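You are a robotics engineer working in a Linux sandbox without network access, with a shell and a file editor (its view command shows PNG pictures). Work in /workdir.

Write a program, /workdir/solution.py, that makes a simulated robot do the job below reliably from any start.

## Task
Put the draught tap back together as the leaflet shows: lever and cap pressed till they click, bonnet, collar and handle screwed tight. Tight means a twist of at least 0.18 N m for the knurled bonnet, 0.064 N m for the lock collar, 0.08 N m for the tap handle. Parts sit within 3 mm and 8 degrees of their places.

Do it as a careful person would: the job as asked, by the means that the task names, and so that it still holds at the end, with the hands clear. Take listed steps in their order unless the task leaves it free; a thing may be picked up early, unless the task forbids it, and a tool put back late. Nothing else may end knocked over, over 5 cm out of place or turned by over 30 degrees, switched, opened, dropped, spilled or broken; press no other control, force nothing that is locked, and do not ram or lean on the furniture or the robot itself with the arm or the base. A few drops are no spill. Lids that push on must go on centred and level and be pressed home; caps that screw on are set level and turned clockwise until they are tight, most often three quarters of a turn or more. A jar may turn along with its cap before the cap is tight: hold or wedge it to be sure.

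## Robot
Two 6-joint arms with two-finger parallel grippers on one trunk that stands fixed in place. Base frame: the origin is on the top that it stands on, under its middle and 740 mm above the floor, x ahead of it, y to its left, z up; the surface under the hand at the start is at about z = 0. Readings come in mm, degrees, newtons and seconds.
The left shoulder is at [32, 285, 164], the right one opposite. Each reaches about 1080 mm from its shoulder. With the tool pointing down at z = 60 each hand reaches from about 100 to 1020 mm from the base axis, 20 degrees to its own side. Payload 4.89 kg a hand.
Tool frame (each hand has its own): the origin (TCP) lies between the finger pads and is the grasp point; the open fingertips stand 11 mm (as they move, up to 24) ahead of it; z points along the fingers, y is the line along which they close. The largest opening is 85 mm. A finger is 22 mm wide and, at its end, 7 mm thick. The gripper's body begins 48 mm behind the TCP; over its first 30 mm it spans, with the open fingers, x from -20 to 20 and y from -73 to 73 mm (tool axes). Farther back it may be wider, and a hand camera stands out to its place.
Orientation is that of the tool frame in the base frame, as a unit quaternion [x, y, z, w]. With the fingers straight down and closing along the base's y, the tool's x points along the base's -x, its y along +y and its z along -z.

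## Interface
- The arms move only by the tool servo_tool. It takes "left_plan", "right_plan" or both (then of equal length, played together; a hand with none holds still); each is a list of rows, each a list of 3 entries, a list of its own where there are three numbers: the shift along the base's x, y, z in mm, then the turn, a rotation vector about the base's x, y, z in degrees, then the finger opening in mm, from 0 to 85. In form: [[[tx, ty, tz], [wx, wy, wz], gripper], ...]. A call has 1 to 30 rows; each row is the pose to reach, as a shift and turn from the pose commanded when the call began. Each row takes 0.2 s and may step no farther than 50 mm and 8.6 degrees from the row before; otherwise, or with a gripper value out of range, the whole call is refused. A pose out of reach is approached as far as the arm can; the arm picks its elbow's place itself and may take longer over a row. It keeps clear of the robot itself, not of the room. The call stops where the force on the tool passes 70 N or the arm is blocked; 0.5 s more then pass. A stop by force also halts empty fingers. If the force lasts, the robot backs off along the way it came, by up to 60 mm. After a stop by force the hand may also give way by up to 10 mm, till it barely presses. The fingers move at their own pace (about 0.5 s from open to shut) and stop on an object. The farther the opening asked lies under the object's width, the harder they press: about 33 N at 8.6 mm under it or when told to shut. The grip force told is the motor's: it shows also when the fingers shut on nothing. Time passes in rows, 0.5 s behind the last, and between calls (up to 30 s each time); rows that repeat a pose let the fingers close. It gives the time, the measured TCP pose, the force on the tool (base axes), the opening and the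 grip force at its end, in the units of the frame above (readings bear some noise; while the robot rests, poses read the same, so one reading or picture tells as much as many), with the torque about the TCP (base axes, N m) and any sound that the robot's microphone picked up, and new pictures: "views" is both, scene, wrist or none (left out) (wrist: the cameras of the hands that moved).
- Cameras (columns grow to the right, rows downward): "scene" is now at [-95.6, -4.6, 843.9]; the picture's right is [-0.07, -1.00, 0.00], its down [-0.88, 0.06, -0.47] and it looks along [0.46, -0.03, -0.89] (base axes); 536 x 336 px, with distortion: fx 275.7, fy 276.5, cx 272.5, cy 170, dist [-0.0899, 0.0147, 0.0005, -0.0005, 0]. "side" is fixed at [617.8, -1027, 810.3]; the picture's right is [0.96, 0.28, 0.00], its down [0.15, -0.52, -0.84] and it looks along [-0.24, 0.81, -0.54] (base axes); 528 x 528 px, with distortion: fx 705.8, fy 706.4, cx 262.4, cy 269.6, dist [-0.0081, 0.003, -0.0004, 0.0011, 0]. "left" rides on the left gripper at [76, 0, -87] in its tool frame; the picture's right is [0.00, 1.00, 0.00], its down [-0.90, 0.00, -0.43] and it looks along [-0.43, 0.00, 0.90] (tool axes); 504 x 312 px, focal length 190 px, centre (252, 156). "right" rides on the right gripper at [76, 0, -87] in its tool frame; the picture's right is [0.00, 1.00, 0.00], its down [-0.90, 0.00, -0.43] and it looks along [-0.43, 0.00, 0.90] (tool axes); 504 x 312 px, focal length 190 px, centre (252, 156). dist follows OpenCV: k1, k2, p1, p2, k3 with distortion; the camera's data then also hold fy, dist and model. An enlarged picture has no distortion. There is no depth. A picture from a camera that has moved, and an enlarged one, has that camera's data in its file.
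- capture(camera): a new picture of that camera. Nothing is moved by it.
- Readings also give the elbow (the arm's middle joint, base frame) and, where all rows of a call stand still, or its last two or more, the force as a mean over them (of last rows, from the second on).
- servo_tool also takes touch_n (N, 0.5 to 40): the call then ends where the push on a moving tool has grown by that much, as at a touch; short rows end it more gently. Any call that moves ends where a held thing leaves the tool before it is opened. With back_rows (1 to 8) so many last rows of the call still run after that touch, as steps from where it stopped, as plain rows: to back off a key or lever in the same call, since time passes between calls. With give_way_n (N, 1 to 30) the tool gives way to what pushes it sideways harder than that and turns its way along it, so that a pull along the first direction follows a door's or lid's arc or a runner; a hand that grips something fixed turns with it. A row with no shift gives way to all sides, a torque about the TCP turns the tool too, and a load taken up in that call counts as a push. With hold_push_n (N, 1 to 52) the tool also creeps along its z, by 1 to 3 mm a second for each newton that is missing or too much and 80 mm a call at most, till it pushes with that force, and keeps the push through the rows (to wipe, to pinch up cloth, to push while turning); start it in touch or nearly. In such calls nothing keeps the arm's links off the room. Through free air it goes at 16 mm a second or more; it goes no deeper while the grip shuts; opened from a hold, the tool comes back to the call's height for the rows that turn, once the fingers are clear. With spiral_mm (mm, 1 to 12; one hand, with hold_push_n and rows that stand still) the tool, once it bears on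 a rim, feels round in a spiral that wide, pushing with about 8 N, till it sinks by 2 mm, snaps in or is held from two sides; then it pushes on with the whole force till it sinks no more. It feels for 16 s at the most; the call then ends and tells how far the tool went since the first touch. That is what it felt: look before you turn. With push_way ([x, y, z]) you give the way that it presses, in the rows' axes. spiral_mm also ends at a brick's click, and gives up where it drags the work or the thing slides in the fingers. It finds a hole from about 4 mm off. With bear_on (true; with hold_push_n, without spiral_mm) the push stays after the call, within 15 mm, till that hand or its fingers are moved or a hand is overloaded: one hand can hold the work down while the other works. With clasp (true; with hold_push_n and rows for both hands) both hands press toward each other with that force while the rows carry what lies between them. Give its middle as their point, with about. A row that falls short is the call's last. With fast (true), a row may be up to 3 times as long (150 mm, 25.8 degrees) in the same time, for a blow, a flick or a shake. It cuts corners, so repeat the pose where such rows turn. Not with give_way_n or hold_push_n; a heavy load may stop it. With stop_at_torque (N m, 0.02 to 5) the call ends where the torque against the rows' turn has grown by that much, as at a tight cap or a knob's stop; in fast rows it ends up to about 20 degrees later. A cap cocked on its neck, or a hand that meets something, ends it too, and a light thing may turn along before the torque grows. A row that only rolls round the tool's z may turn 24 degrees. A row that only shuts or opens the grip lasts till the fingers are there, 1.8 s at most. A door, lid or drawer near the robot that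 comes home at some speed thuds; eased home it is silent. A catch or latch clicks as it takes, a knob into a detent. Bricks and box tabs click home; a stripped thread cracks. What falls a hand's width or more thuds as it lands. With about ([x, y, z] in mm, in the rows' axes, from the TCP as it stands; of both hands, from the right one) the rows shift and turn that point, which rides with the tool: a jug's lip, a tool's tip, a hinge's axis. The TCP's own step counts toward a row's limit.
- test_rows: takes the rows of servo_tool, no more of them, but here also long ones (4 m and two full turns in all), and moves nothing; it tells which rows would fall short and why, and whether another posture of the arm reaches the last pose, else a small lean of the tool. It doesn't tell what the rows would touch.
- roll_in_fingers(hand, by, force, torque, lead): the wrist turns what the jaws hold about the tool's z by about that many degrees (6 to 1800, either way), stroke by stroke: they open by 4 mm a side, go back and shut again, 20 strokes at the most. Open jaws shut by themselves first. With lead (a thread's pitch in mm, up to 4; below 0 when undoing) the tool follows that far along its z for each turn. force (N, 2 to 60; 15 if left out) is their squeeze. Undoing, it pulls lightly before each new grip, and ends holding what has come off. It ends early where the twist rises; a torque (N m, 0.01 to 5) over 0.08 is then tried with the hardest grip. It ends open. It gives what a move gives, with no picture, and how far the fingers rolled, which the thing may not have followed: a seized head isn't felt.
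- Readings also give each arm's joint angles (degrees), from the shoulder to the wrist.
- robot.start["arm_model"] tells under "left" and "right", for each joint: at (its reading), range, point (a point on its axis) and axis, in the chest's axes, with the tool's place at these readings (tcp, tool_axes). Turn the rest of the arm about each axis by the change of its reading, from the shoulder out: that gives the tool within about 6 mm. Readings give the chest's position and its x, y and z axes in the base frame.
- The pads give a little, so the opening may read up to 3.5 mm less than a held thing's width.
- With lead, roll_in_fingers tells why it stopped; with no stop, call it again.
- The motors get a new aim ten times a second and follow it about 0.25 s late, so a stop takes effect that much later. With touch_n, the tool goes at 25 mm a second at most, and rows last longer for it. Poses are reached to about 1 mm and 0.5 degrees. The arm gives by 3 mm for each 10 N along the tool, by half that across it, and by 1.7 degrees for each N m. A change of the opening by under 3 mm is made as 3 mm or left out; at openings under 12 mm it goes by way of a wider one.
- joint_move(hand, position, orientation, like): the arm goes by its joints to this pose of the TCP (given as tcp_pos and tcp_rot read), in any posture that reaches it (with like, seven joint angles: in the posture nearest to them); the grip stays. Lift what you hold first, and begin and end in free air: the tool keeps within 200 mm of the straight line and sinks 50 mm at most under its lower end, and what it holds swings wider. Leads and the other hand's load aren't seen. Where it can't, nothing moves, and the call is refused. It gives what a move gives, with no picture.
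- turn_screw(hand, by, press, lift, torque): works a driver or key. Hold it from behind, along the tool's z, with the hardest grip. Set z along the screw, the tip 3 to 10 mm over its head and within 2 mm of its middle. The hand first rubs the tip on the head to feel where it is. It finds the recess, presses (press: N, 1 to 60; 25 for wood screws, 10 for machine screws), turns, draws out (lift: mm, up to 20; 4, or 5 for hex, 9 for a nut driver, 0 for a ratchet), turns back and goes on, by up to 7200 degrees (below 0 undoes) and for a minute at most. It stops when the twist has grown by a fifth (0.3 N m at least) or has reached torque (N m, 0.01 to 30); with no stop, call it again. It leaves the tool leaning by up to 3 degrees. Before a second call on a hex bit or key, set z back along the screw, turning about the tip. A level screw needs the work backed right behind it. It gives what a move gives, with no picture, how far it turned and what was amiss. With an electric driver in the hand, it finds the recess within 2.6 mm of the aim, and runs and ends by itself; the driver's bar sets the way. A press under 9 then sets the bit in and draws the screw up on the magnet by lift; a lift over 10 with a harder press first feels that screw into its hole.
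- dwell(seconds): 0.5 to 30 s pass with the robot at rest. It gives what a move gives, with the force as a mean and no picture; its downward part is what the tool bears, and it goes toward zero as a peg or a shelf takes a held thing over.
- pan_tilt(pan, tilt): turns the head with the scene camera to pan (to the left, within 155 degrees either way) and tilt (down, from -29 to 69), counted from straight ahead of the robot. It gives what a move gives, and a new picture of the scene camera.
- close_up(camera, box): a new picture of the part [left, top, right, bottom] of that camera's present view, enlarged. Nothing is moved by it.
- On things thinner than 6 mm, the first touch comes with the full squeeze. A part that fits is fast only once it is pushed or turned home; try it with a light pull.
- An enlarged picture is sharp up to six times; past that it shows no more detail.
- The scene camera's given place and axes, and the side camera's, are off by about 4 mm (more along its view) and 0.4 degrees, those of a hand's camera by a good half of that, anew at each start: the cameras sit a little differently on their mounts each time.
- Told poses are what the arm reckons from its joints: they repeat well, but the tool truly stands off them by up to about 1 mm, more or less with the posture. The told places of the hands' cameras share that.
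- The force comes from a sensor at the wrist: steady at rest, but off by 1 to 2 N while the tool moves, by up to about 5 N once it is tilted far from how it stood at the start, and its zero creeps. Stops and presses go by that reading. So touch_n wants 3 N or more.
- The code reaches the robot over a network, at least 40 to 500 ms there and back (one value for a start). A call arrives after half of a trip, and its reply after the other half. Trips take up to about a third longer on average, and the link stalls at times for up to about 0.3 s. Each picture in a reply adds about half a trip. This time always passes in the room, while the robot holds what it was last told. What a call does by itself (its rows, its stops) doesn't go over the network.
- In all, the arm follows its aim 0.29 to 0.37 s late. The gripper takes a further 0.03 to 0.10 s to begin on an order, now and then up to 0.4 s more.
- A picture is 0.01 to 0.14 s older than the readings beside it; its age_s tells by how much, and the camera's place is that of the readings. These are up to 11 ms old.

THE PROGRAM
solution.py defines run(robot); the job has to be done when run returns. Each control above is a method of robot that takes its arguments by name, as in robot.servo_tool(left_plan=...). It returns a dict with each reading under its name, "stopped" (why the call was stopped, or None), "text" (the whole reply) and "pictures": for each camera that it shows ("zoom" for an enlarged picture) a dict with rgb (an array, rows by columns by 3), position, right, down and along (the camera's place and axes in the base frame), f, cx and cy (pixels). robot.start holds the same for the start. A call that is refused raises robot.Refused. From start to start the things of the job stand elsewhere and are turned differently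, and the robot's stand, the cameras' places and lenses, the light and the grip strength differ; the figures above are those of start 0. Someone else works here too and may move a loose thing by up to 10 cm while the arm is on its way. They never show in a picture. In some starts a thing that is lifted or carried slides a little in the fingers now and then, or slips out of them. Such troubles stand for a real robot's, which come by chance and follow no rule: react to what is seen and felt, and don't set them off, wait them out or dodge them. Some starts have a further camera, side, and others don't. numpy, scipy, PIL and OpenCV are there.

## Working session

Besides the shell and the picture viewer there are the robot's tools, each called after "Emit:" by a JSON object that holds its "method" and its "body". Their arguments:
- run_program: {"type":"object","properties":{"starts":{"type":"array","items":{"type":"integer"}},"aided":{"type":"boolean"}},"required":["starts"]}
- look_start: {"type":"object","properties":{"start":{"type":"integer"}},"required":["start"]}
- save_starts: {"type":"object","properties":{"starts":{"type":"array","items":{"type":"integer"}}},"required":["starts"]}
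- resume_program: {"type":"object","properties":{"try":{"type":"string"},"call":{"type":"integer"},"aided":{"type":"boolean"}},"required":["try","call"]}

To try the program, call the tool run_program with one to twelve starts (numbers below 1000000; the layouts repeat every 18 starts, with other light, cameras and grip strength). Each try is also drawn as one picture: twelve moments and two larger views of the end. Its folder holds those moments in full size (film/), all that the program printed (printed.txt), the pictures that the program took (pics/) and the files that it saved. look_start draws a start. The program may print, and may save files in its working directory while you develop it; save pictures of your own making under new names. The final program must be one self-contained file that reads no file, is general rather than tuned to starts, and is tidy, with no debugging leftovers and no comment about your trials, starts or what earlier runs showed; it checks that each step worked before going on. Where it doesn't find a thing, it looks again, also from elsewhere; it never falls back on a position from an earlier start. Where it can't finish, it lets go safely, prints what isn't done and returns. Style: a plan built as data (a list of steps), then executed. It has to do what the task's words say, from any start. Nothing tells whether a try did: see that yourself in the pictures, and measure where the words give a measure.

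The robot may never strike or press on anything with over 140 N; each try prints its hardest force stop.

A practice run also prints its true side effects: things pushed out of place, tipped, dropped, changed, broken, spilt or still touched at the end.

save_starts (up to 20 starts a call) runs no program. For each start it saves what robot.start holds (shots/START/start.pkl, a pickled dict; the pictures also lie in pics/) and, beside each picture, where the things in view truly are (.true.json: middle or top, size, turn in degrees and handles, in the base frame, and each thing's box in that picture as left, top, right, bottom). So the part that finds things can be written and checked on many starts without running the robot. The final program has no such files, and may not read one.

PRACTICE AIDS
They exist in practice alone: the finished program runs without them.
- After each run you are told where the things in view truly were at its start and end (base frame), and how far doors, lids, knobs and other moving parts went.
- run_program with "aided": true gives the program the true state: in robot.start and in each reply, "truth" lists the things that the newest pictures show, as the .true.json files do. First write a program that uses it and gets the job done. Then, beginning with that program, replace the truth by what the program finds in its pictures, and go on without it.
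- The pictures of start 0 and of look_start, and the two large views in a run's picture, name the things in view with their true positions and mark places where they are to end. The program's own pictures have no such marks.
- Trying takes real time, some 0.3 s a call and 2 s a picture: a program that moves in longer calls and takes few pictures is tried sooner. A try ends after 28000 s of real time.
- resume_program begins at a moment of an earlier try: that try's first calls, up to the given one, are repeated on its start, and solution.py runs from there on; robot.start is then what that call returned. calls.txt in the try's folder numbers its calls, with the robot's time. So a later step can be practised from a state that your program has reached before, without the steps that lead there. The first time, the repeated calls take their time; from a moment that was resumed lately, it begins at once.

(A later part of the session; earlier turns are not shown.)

Emit:
{"method": "run_program", "body": {"starts": [200,201,202,203,204,205,206,207,208,209,210,211]}}

```text
start 200: the program ran to its end; ended at 653 s after 365 calls; force stops 0; side effects: none; picture: runs/050_start200/film.png
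truly, at the start (base frame, mm): ball seat middle [141.0, -116.0, 5.0], turned -34.0 degrees; bearing cup middle [262.0, -139.0, 5.0], turned -28.0 degrees; ball lever middle [204.0, -158.0, 6.0], turned -53.0 degrees; knurled bonnet middle [208.0, 43.0, 9.0], turned 18.0 degrees; lock collar middle [468.0, 68.0, 5.0], turned 57.0 degrees; tap handle middle [396.0, -290.0, 58.0], turned -102.0 degrees; handle cap middle [476.0, -39.0, 10.0], turned 35.0 degrees; tap leaflet middle [623.0, -149.0, 133.0], turned -87.0 degrees; drying board middle [404.0, -256.0, 14.0], turned -102.0 degrees
truly, at the end (base frame, mm): ball seat middle [325.0, -30.0, 104.0], turned -35.0 degrees; bearing cup middle [325.0, -30.0, 119.0], turned -64.0 degrees; ball lever middle [325.0, -30.0, 122.0], turned 115.0 degrees; knurled bonnet middle [325.0, -30.0, 118.0], turned 125.0 degrees; lock collar middle [325.0, -30.0, 134.0], turned -2.0 degrees; tap handle middle [325.0, -30.0, 186.0], turned 28.0 degrees; handle cap middle [325.0, -30.0, 236.0], turned 29.0 degrees; drying board middle [404.0, -256.0, 14.0], turned -102.0 degrees; tap leaflet middle [623.0, -149.0, 133.0], turned -87.0 degrees
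Done: find the tap.
Done: measure the neck with the left hand.
Done: measure the neck with the right hand.
Done: drop in the ball seat.
Done: press in the ball lever.
Done: put on the bearing cup.
bonnet: it takes a twist of 0.20 N m
Done: screw on the bonnet.
lock collar: it takes a twist of 0.17 N m
Done: screw on the lock collar.
handle: it takes a twist of 0.21 N m
Done: screw on the handle.
Done: press on the cap.
Done: move the hands clear.

start 201: the program ran to its end; ended at 531 s after 309 calls; force stops 1, the hardest at 70 N; side effects: none; picture: runs/050_start201/film.png
truly, at the start (base frame, mm): ball seat middle [179.0, 209.0, 5.0], turned 141.0 degrees; bearing cup middle [188.0, -27.0, 5.0], turned -35.0 degrees; ball lever middle [264.0, 142.0, 6.0], turned -87.0 degrees; knurled bonnet middle [-30.0, 160.0, 9.0], turned 137.0 degrees; lock collar middle [324.0, 216.0, 5.0], turned -63.0 degrees; tap handle middle [214.0, -172.0, 58.0], turned -72.0 degrees; handle cap middle [49.0, -115.0, 10.0], turned -50.0 degrees; tap leaflet middle [523.0, 142.0, 133.0], turned -94.0 degrees
truly, at the end (base frame, mm): ball seat middle [225.0, 70.0, 104.0], turned 61.0 degrees; bearing cup middle [188.0, -27.0, 5.0], turned -35.0 degrees; ball lever middle [261.0, 142.0, 6.0], turned -85.0 degrees; knurled bonnet middle [-30.0, 160.0, 9.0], turned 137.0 degrees; lock collar middle [324.0, 216.0, 5.0], turned -63.0 degrees; tap handle middle [214.0, -172.0, 58.0], turned -72.0 degrees; handle cap middle [49.0, -115.0, 10.0], turned -50.0 degrees; tap leaflet middle [523.0, 142.0, 133.0], turned -94.0 degrees
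Done: find the tap.
Done: measure the neck with the left hand.
Done: measure the neck with the right hand.
Done: drop in the ball seat.
ball lever: it slipped out of the fingers; looking for it
ball lever: the left arm was held up on its way; looking again
ball lever: the left arm was held up on its way; looking again
ball lever: the left arm was held up on its way; looking again
ball lever: the left arm was held up on its way; looking again
ball lever: the left arm was held up on its way; looking again
ball lever: the left arm was held up on its way; looking again
ball lever: the left arm was held up on its way; looking again
ball lever: the left arm was held up on its way; looking again
Stopped: the ball lever cannot be found within reach. Not done: press in the ball lever; put on the bearing cup; screw on the bonnet; screw on the lock collar; screw on the handle; press on the cap; move the hands clear.

start 202: the program ran to its end; ended at 688 s after 357 calls; force stops 0; side effects: none; picture: runs/050_start202/film.png
truly, at the start (base frame, mm): ball seat middle [409.0, -15.0, 5.0], turned 137.0 degrees; bearing cup middle [451.0, -60.0, 5.0], turned 111.0 degrees; ball lever middle [419.0, 155.0, 6.0], turned 123.0 degrees; knurled bonnet middle [131.0, 135.0, 9.0], turned 56.0 degrees; lock collar middle [318.0, 186.0, 5.0], turned 80.0 degrees; tap handle middle [409.0, -197.0, 58.0], turned -100.0 degrees; handle cap middle [223.0, 62.0, 10.0], turned -129.0 degrees; tap leaflet middle [609.0, 48.0, 133.0], turned -80.0 degrees; drying board middle [415.0, -163.0, 14.0], turned -100.0 degrees
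truly, at the end (base frame, mm): ball seat middle [325.0, 20.0, 104.0], turned 135.0 degrees; bearing cup middle [325.0, 20.0, 119.0], turned 86.0 degrees; ball lever middle [325.0, 20.0, 122.0], turned 6.0 degrees; knurled bonnet middle [325.0, 20.0, 118.0], turned 168.0 degrees; lock collar middle [325.0, 20.0, 134.0], turned 73.0 degrees; tap handle middle [325.0, 20.0, 186.0], turned -42.0 degrees; handle cap middle [325.0, 20.0, 236.0], turned -125.0 degrees
Done: find the tap.
Done: measure the neck with the left hand.
Done: measure the neck with the right hand.
Done: drop in the ball seat.
Done: press in the ball lever.
Done: put on the bearing cup.
bonnet: it takes a twist of 0.30 N m
Done: screw on the bonnet.
lock collar: it takes a twist of 0.20 N m
Done: screw on the lock collar.
handle: it takes a twist of 0.35 N m
Done: screw on the handle.
Done: press on the cap.
Done: move the hands clear.

start 203: the program ran to its end; ended at 620 s after 355 calls; force stops 0; side effects: none; picture: runs/050_start203/film.png
truly, at the start (base frame, mm): ball seat middle [342.0, -112.0, 5.0], turned 93.0 degrees; bearing cup middle [297.0, -204.0, 5.0], turned -170.0 degrees; ball lever middle [245.0, -306.0, 6.0], turned -94.0 degrees; knurled bonnet middle [422.0, 303.0, 9.0], turned 134.0 degrees; lock collar middle [339.0, 351.0, 5.0], turned 175.0 degrees; tap handle middle [438.0, -173.0, 58.0], turned -86.0 degrees; handle cap middle [181.0, -59.0, 10.0], turned -97.0 degrees; tap leaflet middle [593.0, -17.0, 133.0], turned -89.0 degrees; drying board middle [436.0, -138.0, 14.0], turned -86.0 degrees
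truly, at the end (base frame, mm): ball seat middle [325.0, 20.0, 104.0], turned 92.0 degrees; bearing cup middle [325.0, 20.0, 119.0], turned 179.0 degrees; ball lever middle [325.0, 20.0, 122.0], turned 154.0 degrees; knurled bonnet middle [325.0, 20.0, 118.0], turned -82.0 degrees; lock collar middle [325.0, 20.0, 134.0], turned 66.0 degrees; tap handle middle [325.0, 20.0, 186.0], turned -28.0 degrees; handle cap middle [325.0, 20.0, 236.0], turned -113.0 degrees
Done: find the tap.
Done: measure the neck with the left hand.
Done: measure the neck with the right hand.
Done: drop in the ball seat.
Done: press in the ball lever.
Done: put on the bearing cup.
bonnet: it takes a twist of 0.39 N m
Done: screw on the bonnet.
lock collar: it takes a twist of 0.21 N m
Done: screw on the lock collar.
handle: it takes a twist of 0.23 N m
Done: screw on the handle.
Done: press on the cap.
Done: move the hands clear.

start 204: the program ran to its end; ended at 774 s after 369 calls; force stops 0; side effects: none; picture: runs/050_start204/film.png
truly, at the start (base frame, mm): ball seat middle [475.0, 141.0, 5.0], turned -137.0 degrees; bearing cup middle [432.0, 97.0, 5.0], turned 75.0 degrees; ball lever middle [222.0, 24.0, 6.0], turned -26.0 degrees; knurled bonnet middle [270.0, 174.0, 9.0], turned -126.0 degrees; lock collar middle [170.0, -47.0, 5.0], turned -147.0 degrees; tap handle middle [365.0, -119.0, 58.0], turned -101.0 degrees; handle cap middle [324.0, 188.0, 10.0], turned 174.0 degrees; tap leaflet middle [630.0, -22.0, 133.0], turned -83.0 degrees; drying board middle [371.0, -85.0, 14.0], turned -101.0 degrees
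truly, at the end (base frame, mm): ball seat middle [325.0, 70.0, 103.0], turned -140.0 degrees; bearing cup middle [325.0, 70.0, 119.0], turned 49.0 degrees; ball lever middle [325.0, 70.0, 122.0], turned 93.0 degrees; knurled bonnet middle [325.0, 70.0, 118.0], turned 86.0 degrees; lock collar middle [325.0, 70.0, 134.0], turned -106.0 degrees; tap handle middle [325.0, 70.0, 186.0], turned -56.0 degrees; handle cap middle [325.0, 70.0, 236.0], turned 165.0 degrees
Done: find the tap.
Done: measure the neck with the left hand.
Done: measure the neck with the right hand.
Done: drop in the ball seat.
ball lever: it slipped out of the fingers; looking for it
Done: press in the ball lever.
Done: put on the bearing cup.
bonnet: it takes a twist of 0.40 N m
Done: screw on the bonnet.
lock collar: it takes a twist of 0.26 N m
Done: screw on the lock collar.
handle: it takes a twist of 0.41 N m
Done: screw on the handle.
Done: press on the cap.
Done: move the hands clear.

start 205: the program ran to its end; ended at 669 s after 362 calls; force stops 0; side effects: none; picture: runs/050_start205/film.png
truly, at the start (base frame, mm): ball seat middle [390.0, 223.0, 5.0], turned 80.0 degrees; bearing cup middle [435.0, -30.0, 5.0], turned 120.0 degrees; ball lever middle [175.0, -119.0, 6.0], turned -102.0 degrees; knurled bonnet middle [188.0, 50.0, 9.0], turned 158.0 degrees; lock collar middle [482.0, -15.0, 5.0], turned 84.0 degrees; tap handle middle [416.0, -209.0, 58.0], turned -87.0 degrees; handle cap middle [304.0, -186.0, 10.0], turned 33.0 degrees; tap leaflet middle [637.0, 20.0, 133.0], turned -98.0 degrees; drying board middle [415.0, -174.0, 14.0], turned -87.0 degrees
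truly, at the end (base frame, mm): ball seat middle [325.0, 20.0, 103.0], turned 63.0 degrees; bearing cup middle [325.0, 20.0, 119.0], turned 91.0 degrees; ball lever middle [325.0, 20.0, 122.0], turned 106.0 degrees; knurled bonnet middle [325.0, 20.0, 118.0], turned 3.0 degrees; lock collar middle [325.0, 20.0, 134.0], turned 36.0 degrees; tap handle middle [325.0, 20.0, 186.0], turned -29.0 degrees; handle cap middle [325.0, 20.0, 236.0], turned 32.0 degrees
Done: find the tap.
Done: measure the neck with the left hand.
Done: measure the neck with the right hand.
Done: drop in the ball seat.
Done: press in the ball lever.
Done: put on the bearing cup.
bonnet: it takes a twist of 0.32 N m
Done: screw on the bonnet.
lock collar: it takes a twist of 0.13 N m
Done: screw on the lock collar.
handle: it takes a twist of 0.25 N m
Done: screw on the handle.
Done: press on the cap.
Done: move the hands clear.

start 206: the program ran to its end; ended at 535 s after 323 calls; force stops 0; side effects: none; picture: runs/050_start206/film.png
truly, at the start (base frame, mm): ball seat middle [470.0, -96.0, 5.0], turned 111.0 degrees; bearing cup middle [480.0, -21.0, 5.0], turned 117.0 degrees; ball lever middle [197.0, -58.0, 6.0], turned -90.0 degrees; knurled bonnet middle [332.0, -120.0, 9.0], turned 11.0 degrees; lock collar middle [235.0, 28.0, 5.0], turned 13.0 degrees; tap handle middle [392.0, -276.0, 58.0], turned -123.0 degrees; handle cap middle [312.0, -256.0, 10.0], turned -100.0 degrees; tap leaflet middle [613.0, 58.0, 133.0], turned -90.0 degrees; drying board middle [411.0, -247.0, 14.0], turned -123.0 degrees
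truly, at the end (base frame, mm): ball seat middle [325.0, -30.0, 104.0], turned 104.0 degrees; bearing cup middle [325.0, -30.0, 119.0], turned 89.0 degrees; ball lever middle [325.0, -30.0, 122.0], turned -28.0 degrees; knurled bonnet middle [325.0, -30.0, 118.0], turned -114.0 degrees; lock collar middle [325.0, -30.0, 134.0], turned -61.0 degrees; tap handle middle [325.0, -30.0, 186.0], turned -2.0 degrees; handle cap middle [325.0, -30.0, 236.0], turned -98.0 degrees; drying board middle [411.0, -247.0, 14.0], turned -123.0 degrees
Done: find the tap.
Done: measure the neck with the left hand.
Done: measure the neck with the right hand.
Done: drop in the ball seat.
Done: press in the ball lever.
Done: put on the bearing cup.
bonnet: it takes a twist of 0.42 N m
Done: screw on the bonnet.
lock collar: it takes a twist of 0.26 N m
Done: screw on the lock collar.
handle: it takes a twist of 0.37 N m
Done: screw on the handle.
Done: press on the cap.
Done: move the hands clear.

start 207: the program ran to its end; ended at 802 s after 481 calls; force stops 0; side effects: none; picture: runs/050_start207/film.png
truly, at the start (base frame, mm): ball seat middle [310.0, -151.0, 5.0], turned -109.0 degrees; bearing cup middle [180.0, -105.0, 5.0], turned 61.0 degrees; ball lever middle [293.0, -61.0, 12.0], turned -143.0 degrees; knurled bonnet middle [435.0, 139.0, 9.0], turned -13.0 degrees; lock collar middle [435.0, 70.0, 5.0], turned -21.0 degrees; tap handle middle [464.0, -246.0, 58.0], turned -60.0 degrees; handle cap middle [189.0, 67.0, 10.0], turned -48.0 degrees; tap leaflet middle [617.0, 118.0, 133.0], turned -94.0 degrees; drying board middle [446.0, -215.0, 14.0], turned -60.0 degrees
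truly, at the end (base frame, mm): ball seat middle [325.0, -30.0, 103.0], turned -111.0 degrees; bearing cup middle [325.0, -30.0, 119.0], turned 36.0 degrees; ball lever middle [325.0, -30.0, 122.0], turned -101.0 degrees; knurled bonnet middle [325.0, -30.0, 118.0], turned 139.0 degrees; lock collar middle [325.0, -30.0, 134.0], turned -31.0 degrees; tap handle middle [325.0, -30.0, 186.0], turned -7.0 degrees; handle cap middle [325.0, -30.0, 236.0], turned -48.0 degrees; drying board middle [446.0, -215.0, 14.0], turned -60.0 degrees
Done: find the tap.
Done: measure the neck with the left hand.
Done: measure the neck with the right hand.
Done: drop in the ball seat.
Done: press in the ball lever.
bearing cup: the bearing cup is no longer as it was seen; looking again
Done: put on the bearing cup.
bonnet: the bonnet is no longer as it was seen; looking again
bonnet: it takes a twist of 0.24 N m
Done: screw on the bonnet.
lock collar: it takes a twist of 0.20 N m
Done: screw on the lock collar.
handle: it takes a twist of 0.22 N m
Done: screw on the handle.
Done: press on the cap.
Done: move the hands clear.

start 208: the program ran to its end; ended at 753 s after 441 calls; force stops 0; side effects: none; picture: runs/050_start208/film.png
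truly, at the start (base frame, mm): ball seat middle [185.0, 97.0, 5.0], turned 29.0 degrees; bearing cup middle [236.0, 2.0, 5.0], turned 174.0 degrees; ball lever middle [357.0, 9.0, 6.0], turned -51.0 degrees; knurled bonnet middle [76.0, 230.0, 9.0], turned 130.0 degrees; lock collar middle [216.0, 316.0, 5.0], turned 55.0 degrees; tap handle middle [357.0, -122.0, 58.0], turned -85.0 degrees; handle cap middle [255.0, -213.0, 10.0], turned -61.0 degrees; tap leaflet middle [541.0, 235.0, 133.0], turned -106.0 degrees; drying board middle [354.0, -87.0, 14.0], turned -85.0 degrees
truly, at the end (base frame, mm): ball seat middle [275.0, 120.0, 103.0], turned 25.0 degrees; bearing cup middle [275.0, 120.0, 119.0], turned 143.0 degrees; ball lever middle [275.0, 120.0, 122.0], turned -136.0 degrees; knurled bonnet middle [275.0, 120.0, 118.0], turned -19.0 degrees; lock collar middle [275.0, 120.0, 134.0], turned 57.0 degrees; tap handle middle [275.0, 120.0, 186.0], turned -25.0 degrees; handle cap middle [275.0, 120.0, 236.0], turned -66.0 degrees; tap leaflet middle [541.0, 235.0, 133.0], turned -106.0 degrees
Done: find the tap.
Done: measure the neck with the left hand.
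Done: measure the neck with the right hand.
Done: drop in the ball seat.
Done: press in the ball lever.
bearing cup: the bearing cup is no longer as it was seen; looking again
Done: put on the bearing cup.
bonnet: it takes a twist of 0.31 N m
Done: screw on the bonnet.
lock collar: it takes a twist of 0.16 N m
Done: screw on the lock collar.
handle: it takes a twist of 0.28 N m
Done: screw on the handle.
Done: press on the cap.
Done: move the hands clear.

start 209: the program ran to its end; ended at 682 s after 406 calls; force stops 0; side effects: none; picture: runs/050_start209/film.png
truly, at the start (base frame, mm): ball seat middle [223.0, 290.0, 5.0], turned 17.0 degrees; bearing cup middle [311.0, -306.0, 5.0], turned 108.0 degrees; ball lever middle [366.0, 22.0, 6.0], turned 29.0 degrees; knurled bonnet middle [411.0, 155.0, 9.0], turned 113.0 degrees; lock collar middle [411.0, 100.0, 5.0], turned 171.0 degrees; tap handle middle [307.0, -167.0, 58.0], turned -96.0 degrees; handle cap middle [407.0, -45.0, 10.0], turned 101.0 degrees; tap leaflet middle [581.0, 112.0, 133.0], turned -85.0 degrees; drying board middle [310.0, -132.0, 14.0], turned -96.0 degrees
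truly, at the end (base frame, mm): ball seat middle [275.0, 70.0, 103.0], turned 24.0 degrees; bearing cup middle [275.0, 70.0, 119.0], turned 84.0 degrees; ball lever middle [275.0, 70.0, 122.0], turned -114.0 degrees; knurled bonnet middle [275.0, 70.0, 118.0], turned -86.0 degrees; lock collar middle [275.0, 70.0, 134.0], turned 38.0 degrees; tap handle middle [275.0, 70.0, 186.0], turned -44.0 degrees; handle cap middle [275.0, 70.0, 236.0], turned 107.0 degrees; tap leaflet middle [581.0, 112.0, 133.0], turned -85.0 degrees
Done: find the tap.
Done: measure the neck with the left hand.
Done: measure the neck with the right hand.
Done: drop in the ball seat.
Done: press in the ball lever.
Done: put on the bearing cup.
bonnet: it takes a twist of 0.28 N m
Done: screw on the bonnet.
lock collar: it takes a twist of 0.19 N m
Done: screw on the lock collar.
handle: it takes a twist of 0.22 N m
Done: screw on the handle.
Done: press on the cap.
Done: move the hands clear.

start 210: the program ran to its end; ended at 653 s after 367 calls; force stops 0; side effects: none; picture: runs/050_start210/film.png
truly, at the start (base frame, mm): ball seat middle [385.0, 137.0, 5.0], turned -149.0 degrees; bearing cup middle [440.0, -68.0, 5.0], turned -13.0 degrees; ball lever middle [253.0, -169.0, 6.0], turned -94.0 degrees; knurled bonnet middle [322.0, -53.0, 9.0], turned 100.0 degrees; lock collar middle [178.0, 0.0, 5.0], turned 144.0 degrees; tap handle middle [386.0, -228.0, 58.0], turned -91.0 degrees; handle cap middle [214.0, -109.0, 10.0], turned 21.0 degrees; tap leaflet middle [595.0, 12.0, 133.0], turned -86.0 degrees; drying board middle [386.0, -193.0, 14.0], turned -91.0 degrees
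truly, at the end (base frame, mm): ball seat middle [325.0, 20.0, 104.0], turned -160.0 degrees; bearing cup middle [325.0, 21.0, 119.0], turned -30.0 degrees; ball lever middle [325.0, 20.0, 122.0], turned 30.0 degrees; knurled bonnet middle [325.0, 20.0, 118.0], turned 47.0 degrees; lock collar middle [325.0, 20.0, 134.0], turned 88.0 degrees; tap handle middle [325.0, 20.0, 186.0], turned 43.0 degrees; handle cap middle [325.0, 20.0, 236.0], turned 21.0 degrees
Done: find the tap.
Done: measure the neck with the left hand.
Done: measure the neck with the right hand.
Done: drop in the ball seat.
Done: press in the ball lever.
Done: put on the bearing cup.
bonnet: it takes a twist of 0.27 N m
Done: screw on the bonnet.
lock collar: it takes a twist of 0.16 N m
Done: screw on the lock collar.
handle: it takes a twist of 0.26 N m
Done: screw on the handle.
Done: press on the cap.
Done: move the hands clear.

start 211: the program ran to its end; ended at 668 s after 358 calls; force stops 0; side effects: none; picture: runs/050_start211/film.png
truly, at the start (base frame, mm): ball seat middle [274.0, 151.0, 5.0], turned -59.0 degrees; bearing cup middle [256.0, -269.0, 5.0], turned -82.0 degrees; ball lever middle [151.0, -98.0, 6.0], turned -92.0 degrees; knurled bonnet middle [404.0, -3.0, 9.0], turned -70.0 degrees; lock collar middle [397.0, 198.0, 5.0], turned -31.0 degrees; tap handle middle [376.0, -262.0, 58.0], turned -77.0 degrees; handle cap middle [322.0, 84.0, 10.0], turned 0.0 degrees; tap leaflet middle [566.0, 79.0, 133.0], turned -98.0 degrees; drying board middle [368.0, -228.0, 14.0], turned -77.0 degrees
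truly, at the end (base frame, mm): ball seat middle [275.0, -30.0, 104.0], turned -62.0 degrees; bearing cup middle [275.0, -30.0, 119.0], turned -123.0 degrees; ball lever middle [275.0, -30.0, 122.0], turned 105.0 degrees; knurled bonnet middle [275.0, -30.0, 118.0], turned 58.0 degrees; lock collar middle [275.0, -30.0, 134.0], turned -49.0 degrees; tap handle middle [275.0, -30.0, 186.0], turned -24.0 degrees; handle cap middle [275.0, -30.0, 236.0], turned -4.0 degrees; drying board middle [368.0, -228.0, 14.0], turned -77.0 degrees
Done: find the tap.
Done: measure the neck with the left hand.
Done: measure the neck with the right hand.
Done: drop in the ball seat.
Done: press in the ball lever.
Done: put on the bearing cup.
bonnet: it takes a twist of 0.23 N m
Done: screw on the bonnet.
lock collar: it takes a twist of 0.14 N m
Done: screw on the lock collar.
handle: it takes a twist of 0.42 N m
Done: screw on the handle.
Done: press on the cap.
Done: move the hands clear.
```

```bash
cd /workdir && ls && wc -l src/*.py solution.py && md5sum solution.py && cat build.sh && cat lg.sh && ls runs | tail -30
```

```text
build.sh
dbg.py
e1.py
e2.py
e3.py
e4.py
e5.py
ed.py
geo.py
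h.py
last.py
layouts.pkl
lg.sh
lib0.py
main.py
mont.py
ov.py
pics
runs
shapes.py
shots
solution.py
src
src_bak1
start0
t1.py
t10.py
t11.py
t12.py
t13.py
t14.py
t15.py
t16.py
t17.py
t18.py
t19.py
t2.py
t20.py
t21.py
t22.py
t23.py
t24.py
t25.py
t26.py
t27.py
t28.py
t29.py
t3.py
t30.py
t31.py
t32.py
t33.py
t34.py
t4.py
t40.py
t41.py
t42.py
t43.py
t44.py
t45.py
t46.py
t47.py
t48.py
t49.py
t5.py
t50.py
t51.py
t52.py
t53.py
t54.py
t55.py
t56.py
t57.py
t58.py
t6.py
t7.py
t8.py
t9.py
tint.pkl
tl.py
v
vis0.py
x_drop.py
x_flex.py
x_flip.py
x_self.py
x_shapes.py
x_yaw.py
    70 src/a_base.py
   224 src/b_vision.py
   123 src/c_map.py
   152 src/d_things.py
   243 src/e_hand.py
    89 src/f_sight.py
   553 src/g_job.py
    88 src/z_dev.py
  1454 solution.py
  2996 total
90759edddc216eb8eeec570d5f3cc813  solution.py
#!/bin/bash
cd /workdir
if [ "$1" = final ]; then cat src/[a-g]_*.py > solution.py; else cat src/[a-g]_*.py src/z_dev.py $2 > solution.py; fi
python -c "import ast;ast.parse(open('solution.py').read())" && wc -l solution.py
#!/bin/bash
d=$(ls -d runs/*start$1 | tail -1); cut -c1-${3:-150} $d/log.txt | grep -v ">> Done\|twist 320 False" | sed -n "${2:-1,200}p"
047_start106
047_start107
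047_start111
047_start57
047_start65
047_start93
048_start109
048_start112
048_start115
048_start117
048_start121
048_start57
048_start65
048_start68
049_start106
049_start115
049_start68
049_start98
050_start200
050_start201
050_start202
050_start203
050_start204
050_start205
050_start206
050_start207
050_start208
050_start209
050_start210
050_start211
```

```bash
cd /workdir && cat src/a_base.py src/d_things.py src/e_hand.py
```

```text
"""Puts a draught tap back together: seat, lever, cup, bonnet, collar, handle and cap, in the leaflet's order.

The head's camera maps the table, and each hand measures the tap's neck. Each part is then found by its edges in a
hand's camera, taken, set on the neck by touch, pressed or screwed home and looked at there. PLAN lists the steps.

Lengths are in mm, angles in degrees, forces in N and torques in N m, all in the robot's base frame.
"""
from contextlib import suppress
from dataclasses import dataclass
from itertools import product

import cv2
import numpy as np
from scipy.ndimage import gaussian_filter1d
from scipy.optimize import least_squares
from scipy.spatial.transform import Rotation as Rot


# ---------------------------------------------------------------- geometry

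UP = np.array([0., 0., 1.])
CIRCLE = np.array([(np.cos(a), np.sin(a)) for a in np.radians(range(0, 360, 10))])


def unit(v):
    v = np.asarray(v, float)
    return v / np.maximum(np.linalg.norm(v, axis=-1, keepdims=True), 1e-9)


def across(axis):
    """Two unit vectors square to an axis and to each other."""
    a = unit(np.cross(axis, np.eye(3)[np.argmin(np.abs(axis))]))
    return a, np.cross(axis, a)


def turn(x=0., y=0., z=0.):
    """The matrix of a rotation vector."""
    return Rot.from_rotvec([x, y, z], degrees=True).as_matrix()


def slant(axis):
    """The angle of a direction from the upright."""
    return np.degrees(np.arccos(np.clip(axis[2], -1, 1)))


def bearing(v):
    return np.degrees(np.arctan2(v[1], v[0]))


class Solid:
    """A block, swollen sideways by a radius; with no width and no depth it is a cylinder."""

    def __init__(self, middle, half, radius=0., axes=np.eye(3)):
        self.middle, self.half, self.radius, self.axes = np.array(middle, float), np.array(half, float), radius, axes

    def placed(self, origin, yaw):
        return Solid(origin + turn(z=yaw) @ self.middle, self.half, self.radius, turn(z=yaw) @ self.axes)

    def distance(self, points):
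        q = np.abs((points - self.middle) @ self.axes) - self.half
        side = np.hypot(np.maximum(q[..., 0], 0), np.maximum(q[..., 1], 0)) - self.radius
        side += np.minimum(np.maximum(q[..., 0], q[..., 1]), 0)
        return np.hypot(np.maximum(side, 0), np.maximum(q[..., 2], 0)) + np.minimum(np.maximum(side, q[..., 2]), 0)

    def corners(self):
        ring = [turn(z=a)[0] * self.radius for a in range(0, 360, 30)]
        local = [np.multiply(signs, self.half) + r for signs in product((-1, 1), repeat=3) for r in ring]
        return self.middle + np.array(local) @ self.axes.T


# ---------------------------------------------------------------- the things

@dataclass
class Part:
    """A loose part: how it looks, how it is held and where it sits on the tap."""
    name: str
    shape: Shape
    tint: str           # '' for chrome
    looks: tuple        # length and width from afar
    width: float        # between the fingers
    bite: float         # how far from its base the fingertips take it
    rest: float         # its base over the neck's rim when it has been set on
    home: float         # the same when it is home
    tight: float = 0.   # the twist that counts as tight
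    lies: float = 90.   # the slant of its axis when it lies on its side
    stands: bool = True  # whether it can stand on its base
    sided: bool = True  # whether it shows which way up it is

    @property
    def middle(self):
        return self.shape.height / 2

    def span(self, axis):
        """Its width between the fingers, given its axis in the tool's frame."""
        return self.shape.height if abs(axis[1]) > .7 else self.width

    def lowest(self, axis):
        """The height of its lowest point over its base."""
        r, h = self.shape.p.T
        return (h * axis[2] - r * np.hypot(*axis[:2])).min()

    def resting(self, spot, lean, yaw=0.):
        """Its pose when it rests on a spot with its axis at this slant."""
        axis = turn(z=yaw) @ turn(y=lean) @ UP
        return Pose(spot - self.middle * axis * [1, 1, 0] - self.lowest(axis) * UP, axis)

    def balls(self, pose):
        """Balls (x, y, z, radius) that stand for it."""
        heights = np.linspace(4, self.shape.height - 4, int(self.shape.height / 12) + 1)
        ring = [(self.shape.radius - 4) * turn(z=a)[0, :2] @ across(pose.axis) for a in range(0, 360, 60)]
        return np.array([[*pose.at(h) + out, 5] for h in heights for out in ring])


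def washer(bore, radius):
    """A ring that looks the same either way up."""
    return Shape([(bore + .8, 0), (radius - .8, 0), (radius, .8), (radius, 8.2),
                  (radius - .8, 9), (bore + .8, 9), (bore, 8.2), (bore, .8)])


BALL_AT, BALL_RADIUS = 11.6, 7.5
BALL = [(BALL_RADIUS * np.cos(a), BALL_AT + BALL_RADIUS * np.sin(a)) for a in np.radians(np.linspace(-54, 41, 7))]
SEAT_BORE = Shape([(0, 0), (5.2, 0), (5.2, 6), (0, 6)])
NECK = Shape([(0, -22), (12, -22), (12, -.8), (11.4, 0), (10.05, 0), (9.2, -1.5), (9.2, -20), (0, -20)], faint=[1, 2])
SEAT = Part('ball seat', Shape([(6, 0), (8.7, 0), (8.7, 9), (7.5, 9), (5.2, 6), (5.2, .8)]),
            'white', (20, 18), width=17, bite=4, rest=-4, home=-20)
LEVER = Part('ball lever', Shape([(0, 0), (3.3, 0), (4.4, 1.2), *BALL, (4.4, 16.6), (4.4, 30.2), (4.1, 37.6), (3.1, 39),
                                  (3.1, 46.5), (2.3, 48), (0, 48)]),
             '', (46, 10), width=8.6, bite=36.3, rest=-7, home=-20, lies=97, stands=False)
CUP = Part('bearing cup', washer(4.8, 8.7),
           'blue', (22, 20), width=17, bite=4.5, rest=-3, home=-3, sided=False)
BONNET = Part('bonnet', Shape([(13.2, 0), (15, 0), (15, 12), (14, 15.8), (10.5, 17.6), (5.7, 18), (5.7, 14.7),
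                               (12.4, 14.7), (12.4, .8)]),
              '', (28, 27), width=30, bite=2, rest=-2.5, home=-9.4, tight=.18)
COLLAR = Part('lock collar', washer(4.7, 10),
              'yellow', (24, 21), width=20, bite=2, rest=16.8, home=10.9, tight=.064, sided=False)
HANDLE = Part('handle', Shape([(0, 0), (7.6, 0), (7.7, 12), (8.5, 35), (10.4, 60), (11.7, 80), (11.6, 87.8),
                               (4.8, 87.8), (4.8, 95), (3.8, 96), (0, 96)]),
              'red', (80, 30), width=23, bite=55, rest=27.2, home=19.5, tight=.08, lies=87.5)
CAP = Part('cap', Shape([(0, 9), (5.1, 9), (5.1, .8), (5.9, 0), (11.1, 0), (11.9, .8), (11.9, 13.6), (10.7, 15.2),
                         (6.6, 18.2), (0, 18.7)]),
           'black', (22, 20), width=24, bite=4, rest=109.5, home=108.2)

RIM = 119.3     # the neck's rim over the table
PITCH = 1.5     # of all three threads
TAP = [Solid((23.5, 0, 4), (52.5, 54, 4)), Solid((49.5, 0, 55), (4, 29, 55)), Solid((10, 0, 87), (35, 15, 15)),
       Solid((-34, 0, 75), (4, 0, 22), 7), Solid((0, 0, RIM - 10), (0, 0, 10), 12)]
BOARD = [Solid((0, 0, 5), (70, 35, 5)), Solid((-35, 0, 18), (0, 0, 9), 12), Solid((35, 0, 18), (0, 0, 9), 12)]
LEAFLET = [Solid((96, 0, 133), (166, 212, 5), axes=turn(y=-54))]
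MAST = [Solid((0, 0, 50), (0, 0, 50), 50), Solid((-5, 0, 120), (65, 26, 18)),
        Solid((-25, 0, 270), (0, 0, 150), 20, turn(y=-8))]
TRUNK = [Solid(s.middle, s.half, s.radius + 12, s.axes) for s in MAST]
TRUNK += [Solid((40, y, 90), (0, 0, 90), 75) for y in (420, -420)]

# Each fixture's solids, the yaws to try for it, and how far it reaches from its origin on a map.
FIXTURES = {'leaflet': (LEAFLET, range(-44, 45, 4), (90, 240)), 'tap': (TAP, range(-40, 41, 10), (130, 130)),
            'board': (BOARD, range(0, 180, 6), (130, 130))}


class Room:
    """What is known to stand on the table."""

    def __init__(self):
        self.places, self.blobs, self.stack, self.level, self.far = {}, [], [], 0., 0.

    def fixture(self, *names):
        known = [name for name in names if name in self.places]
        return [solid.placed(*self.places[name]) for name in known for solid in FIXTURES[name][0]]

    def solids(self, but=None):
        """Everything that could be in the way, except the small thing at one spot; behind the table there is a wall."""
        blobs = [blob.solid() for blob in self.blobs if but is None or not blob.at(but)]
        wall = [Solid((self.far + 490, 0, 0), (500, 2000, 2000))] if self.far else []
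        return MAST + self.fixture(*FIXTURES) + self.stack + blobs + wall

    def floor(self, spot):
        """The spot of the table, the board or the tap's plate that is under a point."""
        spot = spot * [1, 1, 0]
        plates = [self.fixture(name)[0] for name in ('tap', 'board') if name in self.places]
        raised = [2 * plate.half[2] for plate in plates if plate.distance(spot + UP) < 0]
        return spot + UP * (self.level + max(raised, default=0))

    def settle(self, part, pose):
        """The pose of rest that is nearest to a pose that was seen."""
        lean = next((rest for rest in (0, part.lies, 180) if abs(rest - slant(pose.axis)) < 8), slant(pose.axis))
        foot, middle = pose.base[2] + part.lowest(pose.axis), pose.at(part.middle)
        reach = np.hypot(*pose.axis[:2]) * part.middle + 4
        floors = [self.floor(middle + reach * turn(z=a)[0])[2] for a in range(0, 360, 30)]
        floor = min(floors, key=lambda z: abs(z - foot))
        return part.resting(np.r_[middle[:2], np.clip(foot, floor - .6, floor + .6)], lean, bearing(pose.axis))

    def in_sight(self, eye, point, solids):
        line = point + np.outer(np.arange(14, np.linalg.norm(eye - point), 6), unit(eye - point))
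        return min(solid.distance(line).min() for solid in solids) > 9

    def take_in(self, chart):
        """Adds the fixtures that a map shows for the first time, and renews the small things that it covers."""
        self.far = max(self.far, chart.far)
        for name, (model, yaws, reach) in FIXTURES.items():
            place = name not in self.places and chart.find(model, yaws, reach, MAST + self.fixture(*FIXTURES))
            if place:
                self.places[name] = place
        printed, plain = TRUNK + self.fixture('leaflet') + self.stack, self.fixture('tap', 'board')
        fresh = chart.blobs(printed, plain)
        self.blobs = fresh + [old for old in self.blobs
                              if not chart.bare(old.spot) and not any(new.at(old.spot) for new in fresh)]

    def note(self, part, pose):
        """Puts a part that was seen closely in the place of what was known there."""
        middle, lying = pose.at(part.middle), abs(pose.axis[2]) < .7
        size = (part.shape.height if lying else 2 * part.shape.radius), 2 * part.shape.radius
        shares = {tint: float(tint == part.tint) for tint in ('blue', 'yellow', 'red', 'white', 'black')}
        self.blobs = [blob for blob in self.blobs if not (blob.at(middle) or part is HANDLE and blob.tints['red'] > .5)]
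        self.blobs.append(Blob(middle, bearing(pose.axis), max(size), min(size), False, shares))

    def align(self, neck):
        """Shifts all that is known so that the tap's neck is where it was measured."""
        by, self.level = (neck - self.places['tap'][0]) * [1, 1, 0], neck[2] - RIM
        self.places = {name: (origin + by, yaw) for name, (origin, yaw) in self.places.items()}
        for blob in self.blobs:
            blob.spot = blob.spot + by


# ---------------------------------------------------------------- the hands

class Mishap(Exception):
    """A step did not come off."""


class Miss(Mishap):
    """A hand did not get to a place, or did not get the part there."""


class Slip(Mishap):
    """The held part has left the fingers."""


class DeadEnd(Mishap):
    """Trying again would not help."""


def aim(yaw, pitch=0.):
    """The tool pointing down; a pitch over 0 leans it so that its camera rises."""
    return turn(z=yaw) @ turn(y=pitch) @ np.diag([-1., 1., -1.])


def fingertip(opening):
    """How far the fingertips stand ahead of the TCP."""
    return np.interp(opening, [17, 30, 40, 50, 60, 85], [24, 23.2, 22.3, 20.9, 18.7, 10.6])


def hand_balls(opening):
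    """Balls (x, y, z, radius) that stand for the hand in its own frame, with more to spare farther back."""
    y, tip = opening / 2, fingertip(min(opening, 40))
    finger = [(x, y + 3.5, tip - z, 3.5) for x in (-7.5, 0, 7.5) for z in (3.5, 9, 16, 24, 32)]
    finger += [(x, y + 7, tip - z, 6.5) for x in (-3, 3) for z in (12, 20, 28)]
    finger += [(x, y + out, tip - z, r) for x in (-6, 6) for out, z, r in ((9, 48, 14), (21, 53, 14), (27, 72, 16))]
    finger += [(0, 52, -70, 23), (0, 22, -72, 25)]
    body = [(0, 0, -125, 46), (0, 0, -165, 48), (0, 0, -200, 55), (-42, 0, -99, 26), (80, 0, -98, 28)]
    return np.array([(x, side * y, z, r) for x, y, z, r in finger for side in (1, -1)] + body, float)


class Hand:
    """One arm with its gripper and camera; pos and rot are the pose that it was last sent to."""
    FLANGE, KNUCKLE, OFFSET, UPPER, FORE = 242, 100, 134, 425, 392

    def __init__(self, robot, name, room):
        self.robot, self.name, self.room, self.reply = robot, name, room, robot.start
        self.side = 1 if name == 'left' else -1
        self.shoulder = np.add(robot.start['arm_model'][name]['point'][0], robot.start['chest position'])
        self.pos, self.rot = self.start = self.measured()
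        self.lens = robot.start['pictures'][name]
        self.camera = (self.lens['position'] - self.pos) @ self.rot
        self.opening, self.mount, self.neck = min(self.read('width'), 85), np.zeros(6), None
        self.part = self.held = None
        self.heard, self.back, self.parked = '', [], self.shoulder * [1, 1, 0] + [390, -20 * self.side, 400]
        links, _ = self.links(self.parked[None], aim(0)[None])
        self.other_arm = [(a * [1, -1, 1], b * [1, -1, 1], radius + 25) for a, b, radius in links]

    @property
    def gap(self):
        """How far apart the fingers are."""
        return self.part.span(self.held.axis) if self.part else self.opening

    @property
    def load(self):
        """Balls that stand for what the hand holds."""
        return self.part.balls(self.held) if self.part else None

    def read(self, what):
        return np.array(self.reply[f'{self.name}_{what}'], float)

    def measured(self):
        return self.read('tcp_pos'), Rot.from_quat(self.read('tcp_rot')).as_matrix()

    def heading(self, pos, rot):
        """The bearing of the arm's plane."""
        r = pos - self.FLANGE * rot[..., 2] - self.shoulder
        aside = np.arcsin(self.OFFSET / np.maximum(np.hypot(r[..., 0], r[..., 1]), self.OFFSET))
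        return np.degrees(np.arctan2(r[..., 1], r[..., 0]) + self.side * aside)

    def yaw(self, pos, rot):
        """The tool's yaw, counted the way round that the wrist can turn."""
        heading = self.heading(pos, rot)
        return heading + (bearing(rot[:, 1]) - 90 - heading + 180) % 360 - 180

    def links(self, pos, rot):
        """The arm's links (ends and radius) from foot to wrist at each pose, and whether it reaches that pose."""
        heading = np.radians(self.heading(pos, rot))
        out = np.c_[np.cos(heading), np.sin(heading), 0 * heading]
        left, shoulder = np.cross(UP, out), np.broadcast_to(self.shoulder, out.shape)
        link, aside = np.cross(rot[..., 2], left), self.side * self.OFFSET * left
        wrist = pos - self.FLANGE * rot[..., 2]
        knuckle = wrist - self.KNUCKLE * unit(link)
        cuff = knuckle + aside
        span, ahead = np.linalg.norm(cuff - shoulder, axis=1), unit(cuff - shoulder)
        along = (span ** 2 + self.UPPER ** 2 - self.FORE ** 2) / (2 * span)
        elbow = shoulder + ahead * along[:, None]
        elbow += np.cross(ahead, left) * np.sqrt(np.maximum(self.UPPER ** 2 - along ** 2, 0))[:, None]
        reached = (span > 140) & (span < self.UPPER + self.FORE - 20) & (((wrist - shoulder) * out).sum(1) > 60)
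        reached &= (np.linalg.norm(link, axis=1) > .5) & ((rot[..., 0] * unit(link)).sum(1) < np.cos(np.radians(12)))
        return [(shoulder * [1, 1, 0], shoulder, 95), (shoulder, shoulder - aside, 90),
                (shoulder - aside, elbow - aside, 69), (elbow, cuff, 45), (cuff, knuckle, 50),
                (knuckle, wrist, 50)], reached

    def clearance(self, poses, opening, solids, load=None):
        """The free room round the arm, the hand and its load at each pose; far below 0 where it is out of reach."""
        pos, rot = (np.array(a) for a in zip(*poses))
        links, reached = self.links(pos, rot)
        own = hand_balls(opening)
        arm = np.stack([a + t * (b - a) for a, b, _ in links[3:] for t in (.5, .75, 1)], 1)
        balls = np.concatenate([pos[:, None] + own[:, :3] @ rot.transpose(0, 2, 1), arm], 1)
        radii = np.r_[own[:, 3], [60, 60, 72], [72] * 6]
        room = (balls[..., 2] - radii)[:, radii > 7].min(1) + 6
        for some, near in ((np.s_[-18:], self.other_arm), (np.s_[-6:], links[:3]), (np.s_[-18:-9], links[:4])):
            for a, b, radius in near:
                ray, step = balls[:, some] - a[:, None], (b - a)[:, None]
                t = np.clip((ray * step).sum(2) / (step * step).sum(2), 0, 1)
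                apart = np.linalg.norm(ray - t[..., None] * step, axis=2) - radii[some]
                room = np.minimum(room, apart.min(1) - radius)
        if load is not None:
            balls = np.concatenate([balls, pos[:, None] + load[:, :3] @ rot.transpose(0, 2, 1)], 1)
            radii = np.r_[radii, load[:, 3]]
        for solid in solids:
            room = np.minimum(room, (solid.distance(balls) - radii).min(1))
        return np.where(reached, room, -99)

    def shafts(self, poses, opening, solids):
        """The least free room on the way straight down to each pose."""
        column = [(pos + UP * up, rot) for pos, rot in poses for up in (0, 12, 30, 55, 90, 130)]
        return self.clearance(column, opening, solids, self.load).reshape(len(poses), -1).min(1)

    def rows(self, poses):
        """Poses as a plan of shifts and turns from the present one."""
        rows, last = [], np.zeros(3)
        for pos, rot in poses:
            w = Rot.from_matrix(rot @ self.rot.T).as_rotvec(degrees=True)
            last = min((w + more * unit(w) for more in (0, -360, 360)), key=lambda v: np.linalg.norm(v - last))
            rows.append([(pos - self.pos).tolist(), last.tolist(), float(self.opening)])
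        return {f'{self.name}_plan': rows}

    def play(self, poses, **how):
        """Moves through poses, one to a row; tells whether the move was stopped."""
        try:
            self.reply = self.robot.servo_tool(**self.rows(poses), **how)
        except self.robot.Refused as refusal:
            raise Mishap(f'a move was refused ({refusal})')
        self.pos, self.rot = poses[-1]
        self.heard += ''.join(line for line in self.reply['text'].splitlines() if line.startswith('heard'))
        stopped = bool(self.reply['stopped']) or 'out of reach' in self.reply['text']
        if stopped or 'hold_push_n' in how:
            self.pos, self.rot = self.measured()
        if self.part and self.read('width') < self.gap / 2:
            self.part = self.held = None
            raise Slip('it slipped out of the fingers')
        return stopped

    def steps(self, poses, stride):
        """The way through poses in rows that are short enough."""
        rows = []
        for (p0, r0), (p1, r1) in zip([(self.pos, self.rot), *poses], poses):
            w = Rot.from_matrix(r1 @ r0.T).as_rotvec(degrees=True)
            n = int(max(np.linalg.norm(p1 - p0) / stride, np.linalg.norm(w) / 8.2)) + 1
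            rows += [(p0 + (p1 - p0) * t, turn(*w * t) @ r0) for t in np.arange(1, n + 1) / n]
        return rows

    def go(self, poses, stride=45, **how):
        """Follows a way and lets the arm settle at its end; tells whether it was stopped."""
        rows = self.steps(poses, stride)
        rows += rows[-1:]
        chunks = np.array_split(np.arange(len(rows)), (len(rows) + 19) // 20)
        return any(self.play([rows[i] for i in chunk], **how) for chunk in chunks)

    def shift(self, by, stride=45, **how):
        return self.go([(self.pos + by, self.rot)], stride, **how)

    def fingers(self, opening):
        self.opening = opening
        self.play([(self.pos, self.rot)])

    def arc(self, pos, rot, height):
        """Poses from over the tool to over a goal, swinging round the arm's base at one height."""
        ends, foot = [(self.pos, self.rot), (pos, rot)], self.shoulder * [1, 1, 0]
        polar = np.array([(np.hypot(*(p - foot)[:2]), bearing(p - foot), self.yaw(p, r)) for p, r in ends])
        first, last = (turn(z=-yaw) @ r for (_, r), yaw in zip(ends, polar[:, 2]))
        lean = Rot.from_matrix(last @ first.T).as_rotvec(degrees=True)
        length, angle = np.hypot(*(pos - self.pos)[:2]), abs(polar[1, 2] - polar[0, 2]) + np.linalg.norm(lean)
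        n = int(max(length / 38, angle / 8)) + 1
        poses = []
        for t in np.linspace(0, 1, n + 1):
            far, swing, yaw = polar[0] + t * (polar[1] - polar[0])
            poses.append((foot + turn(z=swing) @ [far, 0, height], turn(z=yaw) @ turn(*lean * t) @ first))
        return poses

    def route(self, pos, rot, then=()):
        """The lowest clear way to a pose, straight up, across and straight down; None if there is none."""
        solids, refusals = self.room.solids(), 0
        for height in np.arange(max(self.pos[2], pos[2]), 460, 25):
            arc = self.arc(pos, rot, height)
            room = self.clearance(arc, self.gap, solids, self.load)
            if room.min() > max(3, min(14, room[0] - 2, room[-1] - 2)):
                check = [*arc[:-1:len(arc) // 12 + 1], arc[-1], (pos, rot), *then]
                if 'fall short' not in self.robot.test_rows(**self.rows(check))['text']:
                    return [*arc, (pos, rot)]
                refusals += 1
                if refusals == 2:
                    return None
        return None

    def follow(self, route):
        """Follows a route; where its way down is narrow, it goes down slowly and by touch."""
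        self.back, end = route[-2::-1] or route, route[-1:]
        care = {'touch_n': 8} if self.shafts(end, self.gap, self.room.fixture(*FIXTURES))[0] < 8 else {}
        stopped = care and self.go(self.back[::-1])
        for poses in (end if care else route, end):
            if stopped or self.go(poses, **care):
                break
            off = self.read('tcp_pos') - self.pos
            if np.linalg.norm(off) < 1.5:
                self.pos = self.pos + .3 * off
                return
            self.pos, self.rot = self.measured()
        raise Miss(f'the {self.name} arm was held up on its way')

    def park(self):
        """Moves the hand out of the way; where it is hemmed in, it first goes back the way it came."""
        goal = self.parked, aim(0)
        if np.linalg.norm(self.pos - self.parked) > 20:
            route = self.route(*goal)
            if not route and self.back:
                self.follow(self.back)
            self.follow(route or self.route(*goal) or [*self.arc(*goal, 420), goal])

    def look(self, point, half):
        """An enlarged picture of what is within half of a point."""
        whole = View(self.lens, self.mount)
        point = self.start[0] + self.start[1] @ ((point - self.pos) @ self.rot)
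        right, down = whole.axes[:, 0], unit(np.cross(point - whole.eye, whole.axes[:, 0]))
        uv = whole.project(point + half * np.array([right, -right, down, -down]))
        size = np.array(whole.rgb.shape[1::-1])
        span = size * np.clip((np.ptp(uv, axis=0) / size).max(), 1 / 6, 1)
        corner = np.clip((uv.min(0) + uv.max(0) - span) / 2, 0, size - span)
        box = [int(v) for v in np.round([*corner, *corner + span])]
        return View(self.robot.close_up(camera=self.name, box=box)['pictures']['zoom'], self.mount)
```

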